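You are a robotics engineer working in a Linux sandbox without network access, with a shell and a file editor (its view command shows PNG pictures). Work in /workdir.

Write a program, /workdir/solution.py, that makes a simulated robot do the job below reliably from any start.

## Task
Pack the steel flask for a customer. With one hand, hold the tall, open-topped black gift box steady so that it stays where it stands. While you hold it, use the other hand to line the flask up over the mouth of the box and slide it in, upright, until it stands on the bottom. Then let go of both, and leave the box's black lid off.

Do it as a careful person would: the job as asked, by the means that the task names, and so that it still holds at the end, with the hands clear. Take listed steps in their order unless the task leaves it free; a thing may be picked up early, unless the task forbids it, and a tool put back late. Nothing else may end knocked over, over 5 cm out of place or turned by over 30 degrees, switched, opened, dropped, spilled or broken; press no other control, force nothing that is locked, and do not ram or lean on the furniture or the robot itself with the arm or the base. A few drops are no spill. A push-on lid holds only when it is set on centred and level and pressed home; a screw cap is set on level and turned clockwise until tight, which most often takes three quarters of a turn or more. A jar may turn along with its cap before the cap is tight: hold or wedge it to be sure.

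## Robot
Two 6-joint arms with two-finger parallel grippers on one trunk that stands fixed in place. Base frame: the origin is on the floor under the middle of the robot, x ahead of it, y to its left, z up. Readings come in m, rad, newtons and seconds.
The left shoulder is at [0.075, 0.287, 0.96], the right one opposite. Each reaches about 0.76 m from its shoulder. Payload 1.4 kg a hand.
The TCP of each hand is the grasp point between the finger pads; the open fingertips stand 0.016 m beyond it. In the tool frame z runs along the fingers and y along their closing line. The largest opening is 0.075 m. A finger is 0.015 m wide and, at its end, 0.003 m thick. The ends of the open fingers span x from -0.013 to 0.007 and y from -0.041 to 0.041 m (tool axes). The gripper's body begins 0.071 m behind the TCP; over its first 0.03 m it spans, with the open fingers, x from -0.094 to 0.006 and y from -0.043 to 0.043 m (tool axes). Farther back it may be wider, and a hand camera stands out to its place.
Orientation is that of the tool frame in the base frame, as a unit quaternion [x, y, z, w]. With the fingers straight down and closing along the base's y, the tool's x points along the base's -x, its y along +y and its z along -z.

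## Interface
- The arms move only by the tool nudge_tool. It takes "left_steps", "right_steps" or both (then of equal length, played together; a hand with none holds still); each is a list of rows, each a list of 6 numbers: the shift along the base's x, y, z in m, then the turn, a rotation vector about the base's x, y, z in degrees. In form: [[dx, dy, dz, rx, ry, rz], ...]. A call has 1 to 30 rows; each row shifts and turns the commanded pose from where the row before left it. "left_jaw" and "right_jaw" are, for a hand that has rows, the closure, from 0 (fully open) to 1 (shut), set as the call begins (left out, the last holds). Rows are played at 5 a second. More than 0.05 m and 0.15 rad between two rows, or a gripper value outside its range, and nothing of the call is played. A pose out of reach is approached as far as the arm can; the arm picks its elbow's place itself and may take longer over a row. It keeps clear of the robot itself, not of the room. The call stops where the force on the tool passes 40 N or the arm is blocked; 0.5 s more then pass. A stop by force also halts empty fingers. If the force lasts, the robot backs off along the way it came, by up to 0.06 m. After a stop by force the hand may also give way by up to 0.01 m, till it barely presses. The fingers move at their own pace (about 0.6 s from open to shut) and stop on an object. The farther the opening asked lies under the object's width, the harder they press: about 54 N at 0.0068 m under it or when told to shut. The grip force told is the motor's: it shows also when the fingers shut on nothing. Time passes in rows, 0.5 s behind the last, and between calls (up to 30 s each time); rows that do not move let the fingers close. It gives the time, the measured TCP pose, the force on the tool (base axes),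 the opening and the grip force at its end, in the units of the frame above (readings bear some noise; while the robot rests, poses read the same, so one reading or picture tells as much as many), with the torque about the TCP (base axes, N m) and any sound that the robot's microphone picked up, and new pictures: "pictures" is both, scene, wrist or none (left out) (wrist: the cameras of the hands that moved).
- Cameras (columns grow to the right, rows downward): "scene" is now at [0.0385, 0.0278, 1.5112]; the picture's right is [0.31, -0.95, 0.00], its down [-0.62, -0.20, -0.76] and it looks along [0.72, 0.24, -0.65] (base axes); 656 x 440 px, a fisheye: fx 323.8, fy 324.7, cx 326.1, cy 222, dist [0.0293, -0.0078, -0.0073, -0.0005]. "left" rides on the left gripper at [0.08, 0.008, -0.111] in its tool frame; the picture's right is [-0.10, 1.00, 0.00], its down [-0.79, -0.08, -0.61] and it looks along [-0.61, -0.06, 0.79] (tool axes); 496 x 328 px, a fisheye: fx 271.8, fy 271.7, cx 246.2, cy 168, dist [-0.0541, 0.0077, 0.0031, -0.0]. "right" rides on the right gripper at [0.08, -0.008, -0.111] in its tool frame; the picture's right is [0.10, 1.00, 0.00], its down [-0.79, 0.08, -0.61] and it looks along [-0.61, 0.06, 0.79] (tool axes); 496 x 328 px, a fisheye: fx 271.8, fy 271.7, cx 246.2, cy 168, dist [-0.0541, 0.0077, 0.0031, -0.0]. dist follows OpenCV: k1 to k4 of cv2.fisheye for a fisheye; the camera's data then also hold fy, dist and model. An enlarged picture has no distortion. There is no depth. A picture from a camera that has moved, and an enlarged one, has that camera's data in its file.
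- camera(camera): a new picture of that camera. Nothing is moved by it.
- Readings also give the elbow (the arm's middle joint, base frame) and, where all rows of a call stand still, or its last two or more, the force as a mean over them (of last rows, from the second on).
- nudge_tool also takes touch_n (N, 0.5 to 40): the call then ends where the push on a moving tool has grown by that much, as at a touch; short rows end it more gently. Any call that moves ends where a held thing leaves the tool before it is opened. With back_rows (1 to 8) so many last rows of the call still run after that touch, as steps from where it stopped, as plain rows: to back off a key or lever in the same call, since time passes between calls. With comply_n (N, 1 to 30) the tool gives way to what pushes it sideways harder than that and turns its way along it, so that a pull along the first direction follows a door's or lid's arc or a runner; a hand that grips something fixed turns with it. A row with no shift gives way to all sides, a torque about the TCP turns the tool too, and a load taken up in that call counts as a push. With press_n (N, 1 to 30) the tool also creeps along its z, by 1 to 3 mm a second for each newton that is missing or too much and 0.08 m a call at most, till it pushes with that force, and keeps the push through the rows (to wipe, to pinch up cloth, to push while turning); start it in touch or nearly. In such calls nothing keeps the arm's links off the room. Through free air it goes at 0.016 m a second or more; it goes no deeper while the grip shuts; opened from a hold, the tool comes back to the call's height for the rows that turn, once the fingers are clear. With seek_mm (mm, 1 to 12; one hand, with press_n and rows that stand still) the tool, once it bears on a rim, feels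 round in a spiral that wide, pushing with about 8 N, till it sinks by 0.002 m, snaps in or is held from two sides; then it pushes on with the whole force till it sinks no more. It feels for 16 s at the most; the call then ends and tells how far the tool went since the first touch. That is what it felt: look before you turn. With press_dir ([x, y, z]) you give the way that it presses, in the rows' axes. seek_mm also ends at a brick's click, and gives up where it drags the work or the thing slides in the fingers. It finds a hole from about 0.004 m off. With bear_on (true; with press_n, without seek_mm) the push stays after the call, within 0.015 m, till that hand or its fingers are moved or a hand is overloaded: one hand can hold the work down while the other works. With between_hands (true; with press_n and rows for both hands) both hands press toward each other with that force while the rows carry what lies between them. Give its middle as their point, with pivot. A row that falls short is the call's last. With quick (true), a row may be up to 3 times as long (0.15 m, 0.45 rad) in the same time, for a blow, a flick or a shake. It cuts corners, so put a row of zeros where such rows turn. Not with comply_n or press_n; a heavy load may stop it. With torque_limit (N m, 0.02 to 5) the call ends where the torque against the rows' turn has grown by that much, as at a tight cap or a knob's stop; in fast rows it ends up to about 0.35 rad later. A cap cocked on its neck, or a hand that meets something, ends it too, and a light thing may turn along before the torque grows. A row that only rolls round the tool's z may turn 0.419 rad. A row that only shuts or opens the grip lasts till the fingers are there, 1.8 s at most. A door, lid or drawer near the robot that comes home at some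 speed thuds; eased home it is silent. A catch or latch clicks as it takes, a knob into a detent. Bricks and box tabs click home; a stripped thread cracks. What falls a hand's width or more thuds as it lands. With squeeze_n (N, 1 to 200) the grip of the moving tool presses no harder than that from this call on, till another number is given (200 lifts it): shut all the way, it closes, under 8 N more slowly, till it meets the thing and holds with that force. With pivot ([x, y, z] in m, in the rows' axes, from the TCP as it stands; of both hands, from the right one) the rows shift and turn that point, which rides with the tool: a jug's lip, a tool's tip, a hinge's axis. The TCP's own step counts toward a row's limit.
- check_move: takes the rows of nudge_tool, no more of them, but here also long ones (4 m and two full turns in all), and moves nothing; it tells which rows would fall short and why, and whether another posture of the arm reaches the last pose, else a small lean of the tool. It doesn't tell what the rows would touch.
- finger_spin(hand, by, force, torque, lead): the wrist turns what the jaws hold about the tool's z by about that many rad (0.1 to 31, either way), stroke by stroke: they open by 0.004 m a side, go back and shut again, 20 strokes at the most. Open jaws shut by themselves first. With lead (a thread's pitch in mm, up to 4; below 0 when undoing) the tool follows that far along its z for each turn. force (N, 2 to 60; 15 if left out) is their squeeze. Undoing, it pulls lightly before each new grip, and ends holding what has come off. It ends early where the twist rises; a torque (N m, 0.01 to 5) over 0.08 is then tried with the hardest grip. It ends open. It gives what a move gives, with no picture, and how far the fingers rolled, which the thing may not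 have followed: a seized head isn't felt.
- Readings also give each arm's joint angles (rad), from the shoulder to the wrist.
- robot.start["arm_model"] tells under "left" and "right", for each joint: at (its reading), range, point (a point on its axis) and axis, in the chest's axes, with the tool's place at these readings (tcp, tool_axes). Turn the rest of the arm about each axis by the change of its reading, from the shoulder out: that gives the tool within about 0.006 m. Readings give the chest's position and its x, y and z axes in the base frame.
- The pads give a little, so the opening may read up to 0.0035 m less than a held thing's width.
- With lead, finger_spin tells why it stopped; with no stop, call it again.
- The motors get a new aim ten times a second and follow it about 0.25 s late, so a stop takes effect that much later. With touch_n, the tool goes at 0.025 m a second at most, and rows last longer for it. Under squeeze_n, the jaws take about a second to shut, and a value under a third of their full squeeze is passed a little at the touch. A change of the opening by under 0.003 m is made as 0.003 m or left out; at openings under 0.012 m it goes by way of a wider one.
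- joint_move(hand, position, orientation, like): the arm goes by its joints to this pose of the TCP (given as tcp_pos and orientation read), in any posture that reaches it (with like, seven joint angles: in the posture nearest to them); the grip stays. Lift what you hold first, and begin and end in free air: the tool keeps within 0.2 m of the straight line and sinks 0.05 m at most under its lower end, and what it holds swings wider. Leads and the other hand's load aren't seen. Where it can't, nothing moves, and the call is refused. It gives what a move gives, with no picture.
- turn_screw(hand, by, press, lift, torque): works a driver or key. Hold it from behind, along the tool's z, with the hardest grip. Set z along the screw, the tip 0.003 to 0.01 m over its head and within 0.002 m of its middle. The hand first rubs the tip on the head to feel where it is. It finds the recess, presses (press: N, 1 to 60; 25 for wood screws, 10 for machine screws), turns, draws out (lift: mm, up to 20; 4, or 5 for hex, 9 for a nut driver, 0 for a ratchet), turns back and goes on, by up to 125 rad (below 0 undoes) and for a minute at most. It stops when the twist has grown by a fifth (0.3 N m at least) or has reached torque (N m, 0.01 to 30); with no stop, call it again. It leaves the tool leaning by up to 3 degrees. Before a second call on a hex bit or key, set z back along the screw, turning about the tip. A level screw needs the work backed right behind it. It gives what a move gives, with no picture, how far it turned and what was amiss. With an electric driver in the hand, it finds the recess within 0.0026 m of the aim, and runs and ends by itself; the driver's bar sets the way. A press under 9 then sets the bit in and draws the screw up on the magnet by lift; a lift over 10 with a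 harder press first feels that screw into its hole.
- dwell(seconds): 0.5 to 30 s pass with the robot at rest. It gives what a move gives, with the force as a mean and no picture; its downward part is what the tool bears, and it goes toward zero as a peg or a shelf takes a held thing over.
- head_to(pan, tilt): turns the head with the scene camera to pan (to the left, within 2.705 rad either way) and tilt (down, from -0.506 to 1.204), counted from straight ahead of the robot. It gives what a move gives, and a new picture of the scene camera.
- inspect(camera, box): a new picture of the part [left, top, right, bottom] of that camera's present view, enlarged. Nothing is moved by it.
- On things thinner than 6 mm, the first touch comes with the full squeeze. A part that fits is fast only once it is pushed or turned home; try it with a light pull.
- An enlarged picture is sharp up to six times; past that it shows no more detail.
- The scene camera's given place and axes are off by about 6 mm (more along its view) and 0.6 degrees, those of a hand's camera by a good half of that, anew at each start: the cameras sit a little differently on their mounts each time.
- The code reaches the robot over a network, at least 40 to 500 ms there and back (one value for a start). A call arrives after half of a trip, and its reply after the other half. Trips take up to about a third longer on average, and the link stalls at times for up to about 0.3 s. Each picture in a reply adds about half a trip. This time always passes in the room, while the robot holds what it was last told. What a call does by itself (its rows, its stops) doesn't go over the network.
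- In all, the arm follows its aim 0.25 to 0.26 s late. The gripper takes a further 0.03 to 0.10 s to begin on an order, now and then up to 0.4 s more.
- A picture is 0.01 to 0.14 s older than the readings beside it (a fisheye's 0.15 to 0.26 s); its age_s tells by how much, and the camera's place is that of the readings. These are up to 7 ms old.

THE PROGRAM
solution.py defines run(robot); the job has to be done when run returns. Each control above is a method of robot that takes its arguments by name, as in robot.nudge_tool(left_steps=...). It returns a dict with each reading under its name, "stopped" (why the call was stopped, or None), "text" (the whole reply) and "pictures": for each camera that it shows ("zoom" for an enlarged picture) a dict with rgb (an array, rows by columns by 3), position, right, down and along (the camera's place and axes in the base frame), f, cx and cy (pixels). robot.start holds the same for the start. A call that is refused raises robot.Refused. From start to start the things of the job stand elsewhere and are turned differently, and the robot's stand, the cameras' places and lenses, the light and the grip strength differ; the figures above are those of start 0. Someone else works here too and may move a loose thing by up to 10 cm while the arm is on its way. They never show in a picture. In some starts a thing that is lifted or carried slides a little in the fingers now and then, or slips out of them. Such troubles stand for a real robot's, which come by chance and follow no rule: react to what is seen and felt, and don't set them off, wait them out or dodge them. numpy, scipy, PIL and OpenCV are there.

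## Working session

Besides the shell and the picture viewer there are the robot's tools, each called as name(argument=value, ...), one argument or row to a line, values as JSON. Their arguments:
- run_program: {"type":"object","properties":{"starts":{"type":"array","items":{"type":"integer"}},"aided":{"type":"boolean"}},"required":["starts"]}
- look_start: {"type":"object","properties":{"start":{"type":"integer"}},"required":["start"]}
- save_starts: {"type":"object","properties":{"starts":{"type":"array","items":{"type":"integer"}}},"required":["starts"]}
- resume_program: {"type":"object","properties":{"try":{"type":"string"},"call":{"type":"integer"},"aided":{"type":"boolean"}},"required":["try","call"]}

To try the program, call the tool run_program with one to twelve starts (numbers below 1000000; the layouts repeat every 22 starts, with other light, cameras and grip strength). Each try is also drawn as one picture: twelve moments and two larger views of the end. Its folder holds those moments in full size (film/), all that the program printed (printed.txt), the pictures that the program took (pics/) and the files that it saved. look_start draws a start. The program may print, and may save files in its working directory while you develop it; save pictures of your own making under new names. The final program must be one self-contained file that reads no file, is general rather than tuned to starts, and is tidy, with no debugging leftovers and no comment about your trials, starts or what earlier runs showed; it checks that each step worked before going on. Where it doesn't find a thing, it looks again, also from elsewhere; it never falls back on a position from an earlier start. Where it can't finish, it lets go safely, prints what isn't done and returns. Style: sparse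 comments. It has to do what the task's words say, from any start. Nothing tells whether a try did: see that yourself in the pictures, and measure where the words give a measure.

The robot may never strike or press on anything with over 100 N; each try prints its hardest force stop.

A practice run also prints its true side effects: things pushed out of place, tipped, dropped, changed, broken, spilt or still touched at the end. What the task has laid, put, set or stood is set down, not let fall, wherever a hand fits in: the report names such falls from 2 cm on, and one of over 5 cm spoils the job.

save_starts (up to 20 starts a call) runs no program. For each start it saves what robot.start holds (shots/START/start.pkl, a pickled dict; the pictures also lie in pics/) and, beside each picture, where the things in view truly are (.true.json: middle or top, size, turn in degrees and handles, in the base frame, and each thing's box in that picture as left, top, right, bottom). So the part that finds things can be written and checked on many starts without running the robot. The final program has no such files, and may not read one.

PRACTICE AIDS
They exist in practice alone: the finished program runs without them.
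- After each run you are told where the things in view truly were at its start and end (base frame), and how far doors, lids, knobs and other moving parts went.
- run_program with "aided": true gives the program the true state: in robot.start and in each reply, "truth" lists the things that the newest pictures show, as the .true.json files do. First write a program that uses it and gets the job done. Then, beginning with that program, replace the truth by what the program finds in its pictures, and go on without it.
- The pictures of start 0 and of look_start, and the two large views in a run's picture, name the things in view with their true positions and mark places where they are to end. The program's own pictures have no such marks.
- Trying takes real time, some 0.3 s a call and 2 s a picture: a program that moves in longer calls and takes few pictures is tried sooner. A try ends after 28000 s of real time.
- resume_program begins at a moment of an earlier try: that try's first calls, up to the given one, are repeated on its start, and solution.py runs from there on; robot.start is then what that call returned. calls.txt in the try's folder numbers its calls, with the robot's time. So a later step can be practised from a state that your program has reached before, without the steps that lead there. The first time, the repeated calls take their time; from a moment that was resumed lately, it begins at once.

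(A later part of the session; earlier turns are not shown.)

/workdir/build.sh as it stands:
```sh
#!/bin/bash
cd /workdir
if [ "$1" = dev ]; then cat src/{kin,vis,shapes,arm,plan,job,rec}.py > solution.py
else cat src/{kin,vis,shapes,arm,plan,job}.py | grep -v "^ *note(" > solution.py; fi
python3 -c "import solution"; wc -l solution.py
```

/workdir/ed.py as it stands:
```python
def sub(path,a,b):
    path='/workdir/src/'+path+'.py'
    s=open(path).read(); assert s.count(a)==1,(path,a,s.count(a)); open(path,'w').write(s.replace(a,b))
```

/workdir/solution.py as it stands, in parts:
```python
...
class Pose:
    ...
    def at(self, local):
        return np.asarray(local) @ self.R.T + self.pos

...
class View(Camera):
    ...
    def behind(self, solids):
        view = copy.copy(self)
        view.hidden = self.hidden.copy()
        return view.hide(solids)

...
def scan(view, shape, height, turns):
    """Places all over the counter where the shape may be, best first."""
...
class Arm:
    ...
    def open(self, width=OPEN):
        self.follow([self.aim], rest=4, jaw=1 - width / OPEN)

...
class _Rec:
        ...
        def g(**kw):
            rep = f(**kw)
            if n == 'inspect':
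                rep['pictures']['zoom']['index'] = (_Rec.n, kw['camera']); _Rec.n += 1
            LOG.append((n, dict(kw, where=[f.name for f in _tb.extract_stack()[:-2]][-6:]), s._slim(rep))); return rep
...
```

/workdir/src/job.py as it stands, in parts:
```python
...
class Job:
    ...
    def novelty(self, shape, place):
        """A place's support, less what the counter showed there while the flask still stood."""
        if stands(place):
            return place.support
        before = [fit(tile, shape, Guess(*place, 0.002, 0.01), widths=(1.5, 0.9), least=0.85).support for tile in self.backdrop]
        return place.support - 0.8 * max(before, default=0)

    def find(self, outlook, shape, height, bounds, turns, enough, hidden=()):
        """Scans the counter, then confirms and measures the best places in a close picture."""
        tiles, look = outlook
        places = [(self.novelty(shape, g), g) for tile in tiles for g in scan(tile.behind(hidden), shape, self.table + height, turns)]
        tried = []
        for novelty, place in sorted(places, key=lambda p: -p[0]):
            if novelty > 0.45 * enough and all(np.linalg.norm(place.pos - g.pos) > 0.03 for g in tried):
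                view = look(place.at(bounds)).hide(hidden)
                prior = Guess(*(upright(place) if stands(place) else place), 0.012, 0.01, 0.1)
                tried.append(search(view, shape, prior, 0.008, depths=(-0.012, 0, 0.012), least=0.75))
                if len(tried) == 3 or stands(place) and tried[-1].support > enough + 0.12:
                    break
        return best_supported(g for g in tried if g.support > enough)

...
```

```bash
cd /workdir && cat src/arm.py src/plan.py src/rec.py
```

```text
class Trouble(Exception):
    """A step didn't work out."""


class Rig:
    def __init__(self, robot):
        self.robot, self.state = robot, dict(robot.start)
        self.head = Camera(robot.start["pictures"]["scene"])
        self.left, self.right = Arm(self, "left"), Arm(self, "right")

    def call(self, name, **args):
        try:
            reply = getattr(self.robot, name)(**args)
        except self.robot.Refused as why:
            raise Trouble(f"{name} was refused: {why}")
        self.state.update(reply)
        return reply

    def turn_head(self, pan, tilt):
        self.head = Camera(self.call("head_to", pan=pan, tilt=tilt)["pictures"]["scene"])

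    def zoom(self, camera, box):
        return View(self.call("inspect", camera=camera, box=box)["pictures"]["zoom"])

    def look(self, points):
        """An enlarged scene picture of the points, with the arms masked."""
        view = self.zoom("scene", self.head.frame(points))
        ring = arc(0.006, 0, 0, np.pi)[:, :3] / 0.006
        for arm in (self.left, self.right):
            view.hide([b[:3] + b[3] * ring @ between(UP, unit(b[:3] - view.origin)).T for b in arm.balls()])
        return view


class Arm:
    def __init__(self, rig, side):
        self.rig, self.side = rig, side
        self.mirror = 1 if side == "right" else -1
        self.chain = Chain(rig.state, side)
        self.aim = self.pose
        self.error = Pose(np.zeros(3))
        self.camera = Camera(rig.state["pictures"][side])
        self.mount = self.pose.inverse() * self.camera.pose
        self.calibrated = False
        self.held = None

    def reading(self, name):
        return self.rig.state[f"{self.side}_{name}"]

    @property
    def pose(self):
        return Pose(self.reading("tcp_pos"), Rot.from_quat(self.reading("orientation")).as_matrix())

    @property
    def to_scene(self):
        """Takes a pose as this arm reads it to that pose as the scene camera sees it."""
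        return self.pose * self.error * self.pose.inverse()

    def register(self, read, seen):
        self.error = self.pose.inverse() * seen * read.inverse() * self.pose

    @property
    def joints(self):
        return np.array(self.reading("joint angles"))[JOINTS]

    @property
    def width(self):
        return self.reading("width")

    @property
    def other(self):
        return self.rig.left if self is self.rig.right else self.rig.right

    def bearing(self, pos):
        return yaw_of(pos - self.chain.points[0])

    def reach(self, pose):
        """Joint angles for the pose with the elbow up, or None."""
        bearing = self.bearing(pose.pos - 0.17 * pose.R[:, 2] + 0.1 * heading(self.bearing(pose.pos)))
        return self.chain.solve(pose, np.array([self.mirror * bearing, 0.2, 1.8, 0, np.pi / 2, 0]))

    def balls(self, q=None, opening=None):
        """Balls (x, y, z, radius) that cover the arm: 8 for the fingers, then the rest of the hand, and 10 for the links."""
        pos, R, points, _ = self.chain.forward(self.joints if q is None else q)
        w = (self.width if opening is None else opening) * 500
        pair = [(0, w - 2, 7, 8), (-6, w - 5, -14, 14), (1, w + 4, -38, 12), (-26, w, -42, 17),
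                (-18, 22, -86, 26), (-62, 22, -86, 27), (-83, 34, -82, 16)] + [(x, w + 13, -63, 11) for x in range(6, -85, -18)]
        hand = np.array([(x, side * y, z, r) for x, y, z, r in pair for side in (1, -1)]
                        + [(-44, 0, -122, 36), (-44, 0, -166, 38), (-88, 0, -166, 40),
                           (20, 0, -105, 12), (50, 0, -108, 12), (80, -8 * self.mirror, -113, 21)]) / 1000
        links = [(*(points[i] + s * (points[i + 1] - points[i])), 0.046) for i in (1, 2) for s in (0.2, 0.4, 0.6, 0.8, 1.0)]
        return np.vstack([np.column_stack([(Pose(pos, R) * self.error).at(hand[:, :3]), hand[:, 3]]), links])

    def follow(self, poses, rest=1, jaw=None, **options):
        """Plays the poses as rows."""
        poses = list(poses) + [poses[-1]] * rest
        if jaw is not None:
            options[f"{self.side}_jaw"] = jaw
        for k in range(0, len(poses), 30):
            part = poses[k:k + 30]
            rows = [np.r_[b.pos - a.pos, turn_vec(b.R @ a.R.T) / DEG].tolist() for a, b in zip([self.aim] + part, part)]
            sag = np.clip(self.aim.pos[2] - self.pose.pos[2], 0, 0.02)
            reply = self.rig.call("nudge_tool", **{f"{self.side}_steps": rows}, **options)
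            if reply["stopped"]:
                self.aim = self.pose
                raise Trouble(reply["stopped"])
            if "out of reach" in reply["text"]:
                self.aim = self.pose.shifted(UP * sag)
                if np.linalg.norm(poses[-1].pos - self.aim.pos) > 0.05:
                    raise Trouble(f"the {self.side} arm fell short")
                return
            self.aim = part[-1]

    def line(self, goals, step):
        """Rows through the goals, easing in and out."""
        poses, last = [], self.aim
        for goal in goals:
            size = max(np.linalg.norm(goal.pos - last.pos) / step, np.linalg.norm(turn_vec(goal.R @ last.R.T)) / 0.09)
            n = int(size) + 1
            poses += [last.toward(goal, 0.5 - 0.5 * np.cos(np.pi * k / n)) for k in range(1, n + 1)]
            last = goal
        return poses

    def go(self, *goals, step=0.028, **options):
        self.follow(self.line(goals, step), **options)

    def hand_and_load(self, q):
        hand = self.balls(q)[:-10]
        return np.vstack([hand, flask_balls(self.chain.pose(q) * self.error * self.held)]) if self.held else hand

    def raised(self, q, floor):
        """The joint angles that have the hand and its load straight over their place at q, and above floor."""
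        for _ in range(30):
            missing = floor - lowest(self.hand_and_load(q))
            if missing < 0.001:
                break
            q = self.chain.step(self.chain.pose(q).shifted(UP * min(missing, 0.02)), q, 0.003)[0]
        return q

    def path(self, goal, floor):
        """Joint angles that take the hand up, across above floor and down to the goal."""
        def climb(q):
            return [q] + [self.raised(q, floor - below) for below in (0.2, 0.15, 0.1, 0.05)]

        begin, end = self.chain.solve(self.aim, self.joints), self.reach(goal)
        begin = self.joints if begin is None else begin
        if end is None:
            raise Trouble(f"a place is out of the {self.side} arm's reach")
        n = int(np.linalg.norm(end - begin) / 0.1) + 2
        across = [self.raised(begin + (0.5 - 0.5 * np.cos(a)) * (end - begin), floor) for a in np.linspace(0, np.pi, n)]
        path, pace = climb(begin) + across + climb(end)[::-1], 0.04 if self.held else 0.08
        return [q for a, b in zip(path, path[1:]) for q in np.linspace(a, b, int(np.ceil(np.abs(b - a).max() / pace)) + 1)[1:]]

    def travel(self, goal, floor):
        self.go(*map(self.chain.pose, self.path(goal, floor)), goal, step=0.045)

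    def take_weight(self):
        """Lifts the flask off the counter, with the aim ahead of the arm's sag so that it isn't tilted or dragged."""
        R = turn(-0.055 * heading(self.bearing(self.aim.pos) + np.pi / 2)) @ self.aim.R
        self.go(Pose(self.aim.pos + UP * 0.02, R), Pose(self.aim.pos + UP * 0.045, R), step=0.01)

    def corrected(self, goal, gain=1.0):
        """The aim that brings the tool to goal, given how it trails its aim now."""
        now = self.pose
        goal = now.toward(goal, gain)
        lag = self.aim.pos - now.pos
        twist = turn_vec(self.aim.R @ now.R.T)
        return Pose(goal.pos + np.clip(lag, -0.04, 0.04), turn(np.clip(twist, -0.15, 0.15)) @ goal.R)

    def settle(self, goal, within):
        for k in range(6):
            self.go(self.corrected(goal, 0.7 if k else 1), step=0.013)
            if np.linalg.norm((goal.pos - self.pose.pos) @ goal.R / within) < 1:
                return

    def grip(self, squeeze):
        self.follow([self.aim], rest=8, jaw=1.0, squeeze_n=squeeze)

    def open(self, width=OPEN):
        self.follow([self.aim], rest=4, jaw=1 - width / OPEN)

    def look(self, points):
        """An enlarged picture from the hand's camera, with the hand masked."""
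        self.camera.pose = self.pose * self.mount
        view = self.rig.zoom(self.side, self.camera.frame(points))
        view.pose = self.camera.pose
        return view.hide([self.pose.at(s) for s in hand_solids(self.width)])

    def calibrate(self):
        """Finds where the camera truly sits from the outline of the open fingers."""
        view = View(self.rig.call("camera", camera=self.side)["pictures"][self.side])
        view.pose = self.mount
        rows = open_hand_outline(view.origin, self.mirror)
        rows[:, :3] -= view.origin
        prior = Guess(view.origin, np.eye(3), 0.004, 0.004)
        shifts = np.vstack([np.zeros(3), 0.005 * np.eye(3), -0.005 * np.eye(3)])
        best = max((fit(view, lambda eye: rows, prior, prior.shifted(d), (6, 3, 1.5, 1)) for d in shifts), key=lambda g: g.support)
        if best.support < 0.35:
            raise Trouble(f"the {self.side} camera doesn't show its fingers")
        self.mount = (best * Pose(-view.origin)).inverse() * self.mount
        self.calibrated = True


CAP_GRIP, HOVER = 0.015, 0.022
DEEPEST = FLASK_HEIGHT - CAP_GRIP - 0.006


class Hold:
    """A way to hold the box by its near end. skew is the hand's angle to the long way."""

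    def __init__(self, skew, pitch, depth):
        self.skew, self.pitch, self.depth = skew, pitch, depth
        ahead = 0.012 if skew == 0 else 0.008
        aside = -0.009 * np.tan(skew)
        self.grip = Pose(turn(UP * skew) @ [ahead, aside, -depth] - [BOX_HALF[0], 0, 0], tool_axes(skew, pitch))


def upright(thing):
    return Pose(thing.pos, turn(UP * yaw_of(thing.R[:, 0])))


def facing(box, arm):
    """The box's pose with its x pointing away from the arm."""
    return box if box.R[:, 0] @ heading(arm.bearing(box.pos)) > 0 else Pose(box.pos, box.R * [-1, -1, 1])


def stands(thing):
    return thing.R[2, 2] > 0.7


def spinless(flask):
    """The flask's pose with a set turn about its own axis: none when it stands, x downward when it lies."""
    axis = flask.R[:, 2]
    return Pose(flask.pos, between(UP, axis) if stands(flask) else tool_axes(yaw_of(axis), -np.arcsin(axis[2])))


def backed(tool, back, up=0.0, vertical=UP):
    """The tool drawn back from a thing: on the level, or along its fingers if they point steeply down."""
    if tool.R[2, 2] < -0.68:
        return tool.shifted(tool.R[:, 2] * (back + up) / tool.R[2, 2])
    return tool.shifted(vertical * up - back * unit(np.cross(tool.R[:, 1], vertical)))


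def cap_grip(top, yaw, pitch):
    return Pose(top - UP * CAP_GRIP, tool_axes(yaw, pitch))


def body_grip(depth, pitch, yaw=0.0, roll=0.0):
    """A grip from above on the lying flask, in its spinless axes. roll is about the flask's axis."""
    return Pose([-0.006, 0, -depth], turn(UP * roll) @ tool_axes(0, 0).T @ tool_axes(yaw, pitch))


def posture(arm, poses, opening):
    """The arm's balls at each pose and a cost that grows near its limits, or None if one is out of reach."""
    balls, cost = [], 0.0
    for pose in poses:
        q = arm.reach(pose)
        if q is None:
            return None
        room = min(arm.chain.margin(q), 0.4 * (q[2] - 0.24))
        cost = max(cost, 5 * max(0, 1 - room / 0.22) ** 2)
        balls.append(arm.balls(q, opening))
    return balls, cost


def crowding(gap, wanted):
    return 4 * max(0, 1 - gap / wanted) ** 2


def hold_options(arm, box, flask, lid):
    table, options = box.pos[2] - BOX_HEIGHT, []
    # From a low hold the hand's camera can't see the flask come in, which matters unless the head looks the long way.
    blind = 0.5 + 2 * abs(np.sin(yaw_of(box.R[:, 0]) - yaw_of(box.pos)))
    for skew, pitch, depth in itertools.product((0, -7, 7, -11, 11, -14, 14, -17, 17), (8, 12, 16, 24, 30), (0.03, 0.05, 0.07, 0.085)):
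        hold = Hold(skew * DEG, pitch * DEG, depth)
        tool = box * hold.grip
        found = posture(arm, [tool, backed(tool, 0.04)], OPEN)
        if found is None or arm.reach(backed(tool, 0.055, 0.015)) is None:
            continue
        balls, cost = found
        swept = np.vstack(balls)
        cost += abs(skew) / 14 + abs(skew / 11) ** 3 + abs(pitch - 16) / 40 + blind * (depth > 0.03)
        cost += crowding(lowest(swept) - table - 0.015, 0.02) + crowding(flask_gap(swept, flask), 0.02)
        cost += crowding(box_gap(balls[0][8:], box.shifted(UP * 0.1)), 0.008)
        cost += 0 if lid is None else crowding(box_gap(swept, lid), 0.02)
        options.append((cost, hold, arm.balls(arm.reach(tool), 2 * BOX_HALF[1])))
    return options


def foot_place(depth, aside=0.0):
    """Where the foot belongs at a depth. It drifts away from the holding hand, which leaves the hands more room."""
    return np.array([0.004 * np.clip(depth / 0.1, 0, 1), aside, -depth])


class Packing:
    """A way to bring the flask down. Where reach is short it enters with a slight lean toward the shoulder."""

    def __init__(self, bearing, yaw, pitch, lean=0.0, swing=0.0):
        self.bearing, self.yaw, self.pitch, self.lean, self.swing = bearing, yaw, pitch, lean, swing

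    def axis(self, depth):
        lean = self.lean * np.clip(1 - depth / 0.05, 0, 1)
        return UP * np.cos(lean) - heading(self.bearing) * np.sin(lean)

    def hand_yaw(self, depth):
        return self.bearing + self.yaw + self.swing * np.clip((depth - 0.03) / 0.09, 0, 1)

    def tool(self, box, depth):
        foot = Pose(box.at(foot_place(depth)), between(UP, self.axis(depth)))
        return foot * cap_grip(UP * FLASK_HEIGHT, self.hand_yaw(depth), self.pitch)


def sinking(balls):
    """The room that an arm needs on the last of its way down, with more doubt farther from the fingertips."""
    grown = balls + np.outer(np.minimum(0.06 * np.linalg.norm(balls[:, :3] - balls[:2, :3].mean(0), axis=1), 0.018), [0, 0, 0, 1])
    return np.vstack([grown, grown + [0, 0, 0.025, 0]])


def pack_options(arm, box, flask):
    bearing, options = arm.bearing(box.pos), []
    for pitch in np.arange(-5, 21, 5) * DEG:
        pick = posture(arm, [backed(cap_grip(flask.pos, arm.bearing(flask.pos), pitch), back) for back in (0, 0.05)], OPEN)
        low = {yaw: posture(arm, [Packing(bearing, yaw * DEG, pitch).tool(box, DEEPEST)], 0.052) for yaw in range(-60, 61, 15)}
        for yaw, lean in itertools.product(low, (0, 3, 6)):
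            high = pick and posture(arm, [Packing(bearing, yaw * DEG, pitch, lean * DEG).tool(box, -HOVER)], OPEN)
            for swing in (0, -15, 15, -30, 30):
                if high and low.get(yaw + swing):
                    balls, cost = low[yaw + swing]
                    cost += 0.4 * pick[1] + high[1] + abs(yaw) / 100 + abs(swing) / 20 + abs(pitch / DEG - 15) / 15 + lean / 4
                    options.append((cost, Packing(bearing, yaw * DEG, pitch, lean * DEG, swing * DEG), sinking(balls[0])))
    return sorted(options, key=lambda o: o[0])[:150]


def cheapest(options):
    return min(options, key=lambda o: o[0], default=(np.inf, None))


def best_packing(packs, holder_balls):
    return cheapest((cost + crowding(ball_gap(balls, holder_balls), 0.011), packing) for cost, packing, balls in packs)


def best_pick(arm, flask, box, packing, other_balls):
    """The cost and the hand's yaw of the best way to take the flask."""
    bearing, options = arm.bearing(flask.pos), []
    for offset in np.arange(-60, 61, 10) * DEG:
        tool = cap_grip(flask.pos, bearing + offset, packing.pitch)
        found = posture(arm, [tool, backed(tool, 0.05), tool.shifted(UP * 0.15)], OPEN)
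        if found:
            swept = np.vstack(found[0])
            cost = found[1] + 0.5 * abs(offset - 0.4 * packing.yaw)
            options.append((cost + 2 * crowding(box_gap(swept, box), 0.03) + 2 * crowding(ball_gap(swept, other_balls), 0.04), bearing + offset))
    return cheapest(options)


def best_route(arm, flask, grip, packing, box, other_balls):
    """Tool poses that lift the flask and bring it beside the mouth, clear of the box and the other hand."""
    over, options = packing.tool(box, -HOVER), []
    lifted, held = grip.shifted(UP * (over.pos[2] - grip.pos[2])), grip.inverse() * flask
    for angle, wide in itertools.product(np.arange(-120, 121, 20) * DEG, (0.1, 0.16)):
        way = -heading(packing.bearing + angle)
        places = [over.pos + way * wide, over.pos + way * 0.095]
        stops = [lifted, *(Pose(p, turn(UP * (arm.bearing(p) - packing.bearing - 0.3 * packing.yaw)) @ over.R) for p in places), over]
        tools = [a.toward(b, share) for a, b, n in zip(stops, stops[1:], (8, 2, 3)) for share in np.arange(1, n + 1) / n][:-1]
        found = posture(arm, tools, 2 * CAP_RADIUS)
        if found:
            arms, loads = np.vstack(found[0]), [flask_balls(tool * held) for tool in tools]
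            cost = found[1] + 3 * sum(np.linalg.norm(a.pos - b.pos) for a, b in zip(stops, stops[1:]))
            cost += 3 * crowding(ball_gap(np.vstack(loads[:10]), other_balls), 0.06) + 2 * crowding(ball_gap(np.vstack(loads[10:]), other_balls), 0.03)
            cost += 2 * crowding(box_gap(np.vstack(loads[:10]), box.shifted(UP * 0.05)), 0.025) + 2 * crowding(ball_gap(arms, other_balls), 0.04)
            options.append((cost, stops[:3]))
    return cheapest(options)


def best_way(arm, packs, flask, box, other_balls):
    """The cost, packing, yaw of the pick and route for the packing arm."""
    pack_cost, packing = best_packing(packs, other_balls)
    pick_cost, yaw = best_pick(arm, flask, box, packing, other_balls) if packing else (np.inf, None)
    if yaw is None:
        return np.inf, None, None, None
    route_cost, route = best_route(arm, flask, cap_grip(flask.pos, yaw, packing.pitch), packing, box, other_balls)
    return pack_cost + pick_cost + route_cost, packing, yaw, route


def best_job(packer, box, flask, lid):
    """The cost of the whole job with that arm packing, and the other arm's hold."""
    holder, packs = packer.other, pack_options(packer, box, flask)
    holds = sorted(hold_options(holder, upright(box), flask, lid), key=lambda o: o[0])[:40]
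    if not holds:
        return np.inf, None
    cost, hold, balls = min(holds, key=lambda o: o[0] + best_packing(packs, o[2])[0])
    return cost + best_way(packer, packs, flask, box, balls)[0], hold


def handling(arm, tool, box, lid):
    """The cost of taking or leaving the flask with the tool there."""
    found = posture(arm, [tool, backed(tool, 0.085), tool.shifted(UP * 0.07)], OPEN)
    if found is None:
        return np.inf
    swept = np.vstack(found[0])
    cost = 0.4 * found[1] + crowding(lowest(found[0][0][8:]) - box.pos[2] + BOX_HEIGHT - 0.01, 0.015)
    return cost + sum(3 * crowding(box_gap(swept, thing), 0.015) for thing in (box, lid) if thing)


def best_shift(arm, flask, box, lid, spots):
    """The cost, grip and new pose for moving the flask. spots are rows of a point, its room and its cost.

    A lying flask that no grip can stand up is first laid so that one can.
    """
    flask, bearing = spinless(flask), arm.bearing(flask.pos)
    if stands(flask):
        grips = [(abs(yaw) / 100, cap_grip(np.zeros(3), bearing + yaw * DEG, 15 * DEG)) for yaw in range(-60, 61, 20)]
    else:
        grips = [(abs(pitch - 100) / 60 + 20 * abs(depth - 0.08) + abs(roll) / 12, body_grip(depth, pitch * DEG, yaw, roll * DEG))
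                 for depth, pitch, yaw, roll in itertools.product((0.065, 0.1, 0.135), (105, 95, 80, 65, 50), (0, np.pi), (0, -16, 16))]
    grips = sorted(((cost + handling(arm, flask * grip, box, lid), grip) for cost, grip in grips), key=lambda g: g[0])[:20]
    for_standing = sorted(spots[spots[:, 3] > 0.055], key=lambda s: s[4])[:24:3]
    for_lying = sorted(spots[spots[:, 3] > 0.07], key=lambda s: abs(np.linalg.norm((s[:3] - arm.chain.points[0])[:2]) - 0.36) - 3 * s[3])[:4]
    places = [(spot[4], Pose(spot[:3] + UP * FLASK_HEIGHT), 0.0) for spot in for_standing]
    if not stands(flask):
        places += [(9 - 20 * spot[3], Pose(spot[:3] + [FLASK_HEIGHT / 2, 0, FLASK_RADIUS], tool_axes(0, 0)), a * DEG)
                   for spot in for_lying for a in (0, 95, -95)]
    options = []
    for (grip_cost, grip), (place_cost, place, twist) in itertools.product((g for g in grips if g[0] < 12), places):
        middle = place.at(-UP * FLASK_HEIGHT / 2)
        spin = arm.bearing(middle) + twist + np.pi / 2 - yaw_of((place * grip).R[:, 1])
        place = Pose(middle, turn(UP * spin)) * place.shifted(-middle)
        cost = grip_cost + place_cost + handling(arm, place * grip, box, lid) + 3 * crowding(box_gap(flask_balls(place), box), 0.04)
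        if cost < np.inf and not stands(place):
            cost += handling(arm, place * body_grip(0.065, 100 * DEG), box, lid)
        options.append((cost, grip, place))
    return min(options, key=lambda o: o[0], default=(np.inf, None, None))


import pickle as _pickle, traceback as _tb, time as _time
LOG = []
def note(kind, **kw):
    LOG.append((kind, kw, None))
class _Rec:
    n = 0
    def __init__(s, r):
        s._r = r; s.start = r.start; s.Refused = r.Refused; _Rec.n = 0
        LOG.clear(); LOG.append(('start', {}, s._slim(r.start)))
    def _slim(s, rep):
        rep = dict(rep)
        rep['pictures'] = {k: {a: b for a, b in v.items() if a != 'rgb'} for k, v in (rep.get('pictures') or {}).items()}
        return rep
    def __getattr__(s, n):
        f = getattr(s._r, n)
        def g(**kw):
            rep = f(**kw)
            if n == 'inspect':
                rep['pictures']['zoom']['index'] = (_Rec.n, kw['camera']); _Rec.n += 1
            LOG.append((n, dict(kw, where=[f.name for f in _tb.extract_stack()[:-2]][-6:]), s._slim(rep))); return rep
        return g
_vinit = View.__init__
def _init(self, pic):
    _vinit(self, pic); self.index = pic.get('index')
View.__init__ = _init
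_search = search
def search(view, shape, prior, *a, **k):
    g = _search(view, shape, prior, *a, **k)
    note('search', index=view.index, cam=(view.origin, view.axes), hidden=np.packbits(view.hidden), shape=shape.__name__,
         prior=(prior.pos, prior.R, prior.info), a=a, k=k, out=(g.pos, g.R, g.info, g.support), where=[f.name for f in _tb.extract_stack()[:-1]][-2:])
    return g
_follow = Arm.follow
def _f(self, poses, *a, **k):
    try: _follow(self, poses, *a, **k)
    finally: note('aim', side=self.side, lag=(self.pose.pos - poses[-1].pos) * 1000, twist=turn_vec(self.pose.R @ poses[-1].R.T) / DEG)
Arm.follow = _f
_tinit = Trouble.__init__
def _ti(self, *a):
    _tinit(self, *a); note('trouble', what=type(self).__name__, text=a)
Trouble.__init__ = _ti
_run = run
def run(robot):
    try:
        _run(_Rec(robot))
    finally:
        _pickle.dump(LOG, open('log.pkl', 'wb'))
```

```bash
cd /workdir && cp -r src bak/src_v4 && python3 - <<'E'
from ed import *
sub('job', '''        places = [(self.novelty(shape, g), g) for tile in tiles for g in scan(tile.behind(hidden), shape, self.table + height, turns)]
''', '''        places = [(self.novelty(shape, g), g) for tile in tiles for g in scan(tile.behind(hidden), shape, self.table + height, turns)
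                  if all(np.linalg.norm((g.at(bounds).mean(0) - solid.mean(0))[:2]) > 0.045 for solid in hidden)]
''')
E
./build.sh && grep -n "note\|print" solution.py; grep -n "note(" src/job.py | cut -c1-60; awk 'length>150' solution.py | wc -l
```

```text
1432 solution.py
1414:                    print(f"Trouble: {why}")
1423:        print("The flask stands in the box." if self.work() else "Not done: the flask isn't packed.")
1428:                print(f"Not done: the {arm.side} hand may not be clear: {why}")
115:        note('packed', at=box.inverse().at(cap.pos) * 10
173:        note('hold', skew=hold.skew / DEG, pitch=hold.pi
218:        note('shift', cost=float(cost), arm=arm.side, gr
276:        note('held', top=self.packer.held.pos * 1000, ax
292:        note('rel', by='scene', foot=(self.box.inverse()
295:            note('rel', by='side', foot=(self.box.invers
320:        note('mouth', foot=self.foot() * 1000, tilt=(sel
373:            note('blocked', foot=self.foot() * 1000)
404:            note('end', way=self.way_down() * 1000)
454:        note('packing', cost=_, **{k: v / DEG for k, v i
471:        note('job', cost=float(cost), arm=arm.side)
2
```

```bash
cd /workdir && cat > unused.py <<'E'
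import ast,collections
src=open('solution.py').read(); t=ast.parse(src)
loads=collections.Counter()
for n in ast.walk(t):
    if isinstance(n,ast.Name) and isinstance(n.ctx,ast.Load): loads[n.id]+=1
    if isinstance(n,ast.Attribute) and isinstance(n.ctx,ast.Load): loads[n.attr]+=1
for n in ast.walk(t):
    if isinstance(n,(ast.FunctionDef,ast.ClassDef)) and not loads[n.name] and not n.name.startswith('__'): print('unused def',n.name)
    if isinstance(n,ast.Attribute) and isinstance(n.ctx,ast.Store) and not loads[n.attr]: print('unused attr',n.attr,n.lineno)
    if isinstance(n,ast.FunctionDef):
        l={m.id for m in ast.walk(n) if isinstance(m,ast.Name) and isinstance(m.ctx,ast.Load)}
        s={m.id for m in ast.walk(n) if isinstance(m,ast.Name) and isinstance(m.ctx,ast.Store)}|{a.arg for a in n.args.args}
        if s-l-{'_','self'}: print('unused local',n.name,s-l-{'_','self'})
for n in t.body:
    if isinstance(n,ast.Assign):
        for m in ast.walk(n):
            if isinstance(m,ast.Name) and isinstance(m.ctx,ast.Store) and not loads[m.id]: print('unused const',m.id)
E
python3 unused.py; awk 'length>150 {print NR": "length}' solution.py; ./build.sh dev
```

```text
867: 151
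1195: 156
1491 solution.py
```

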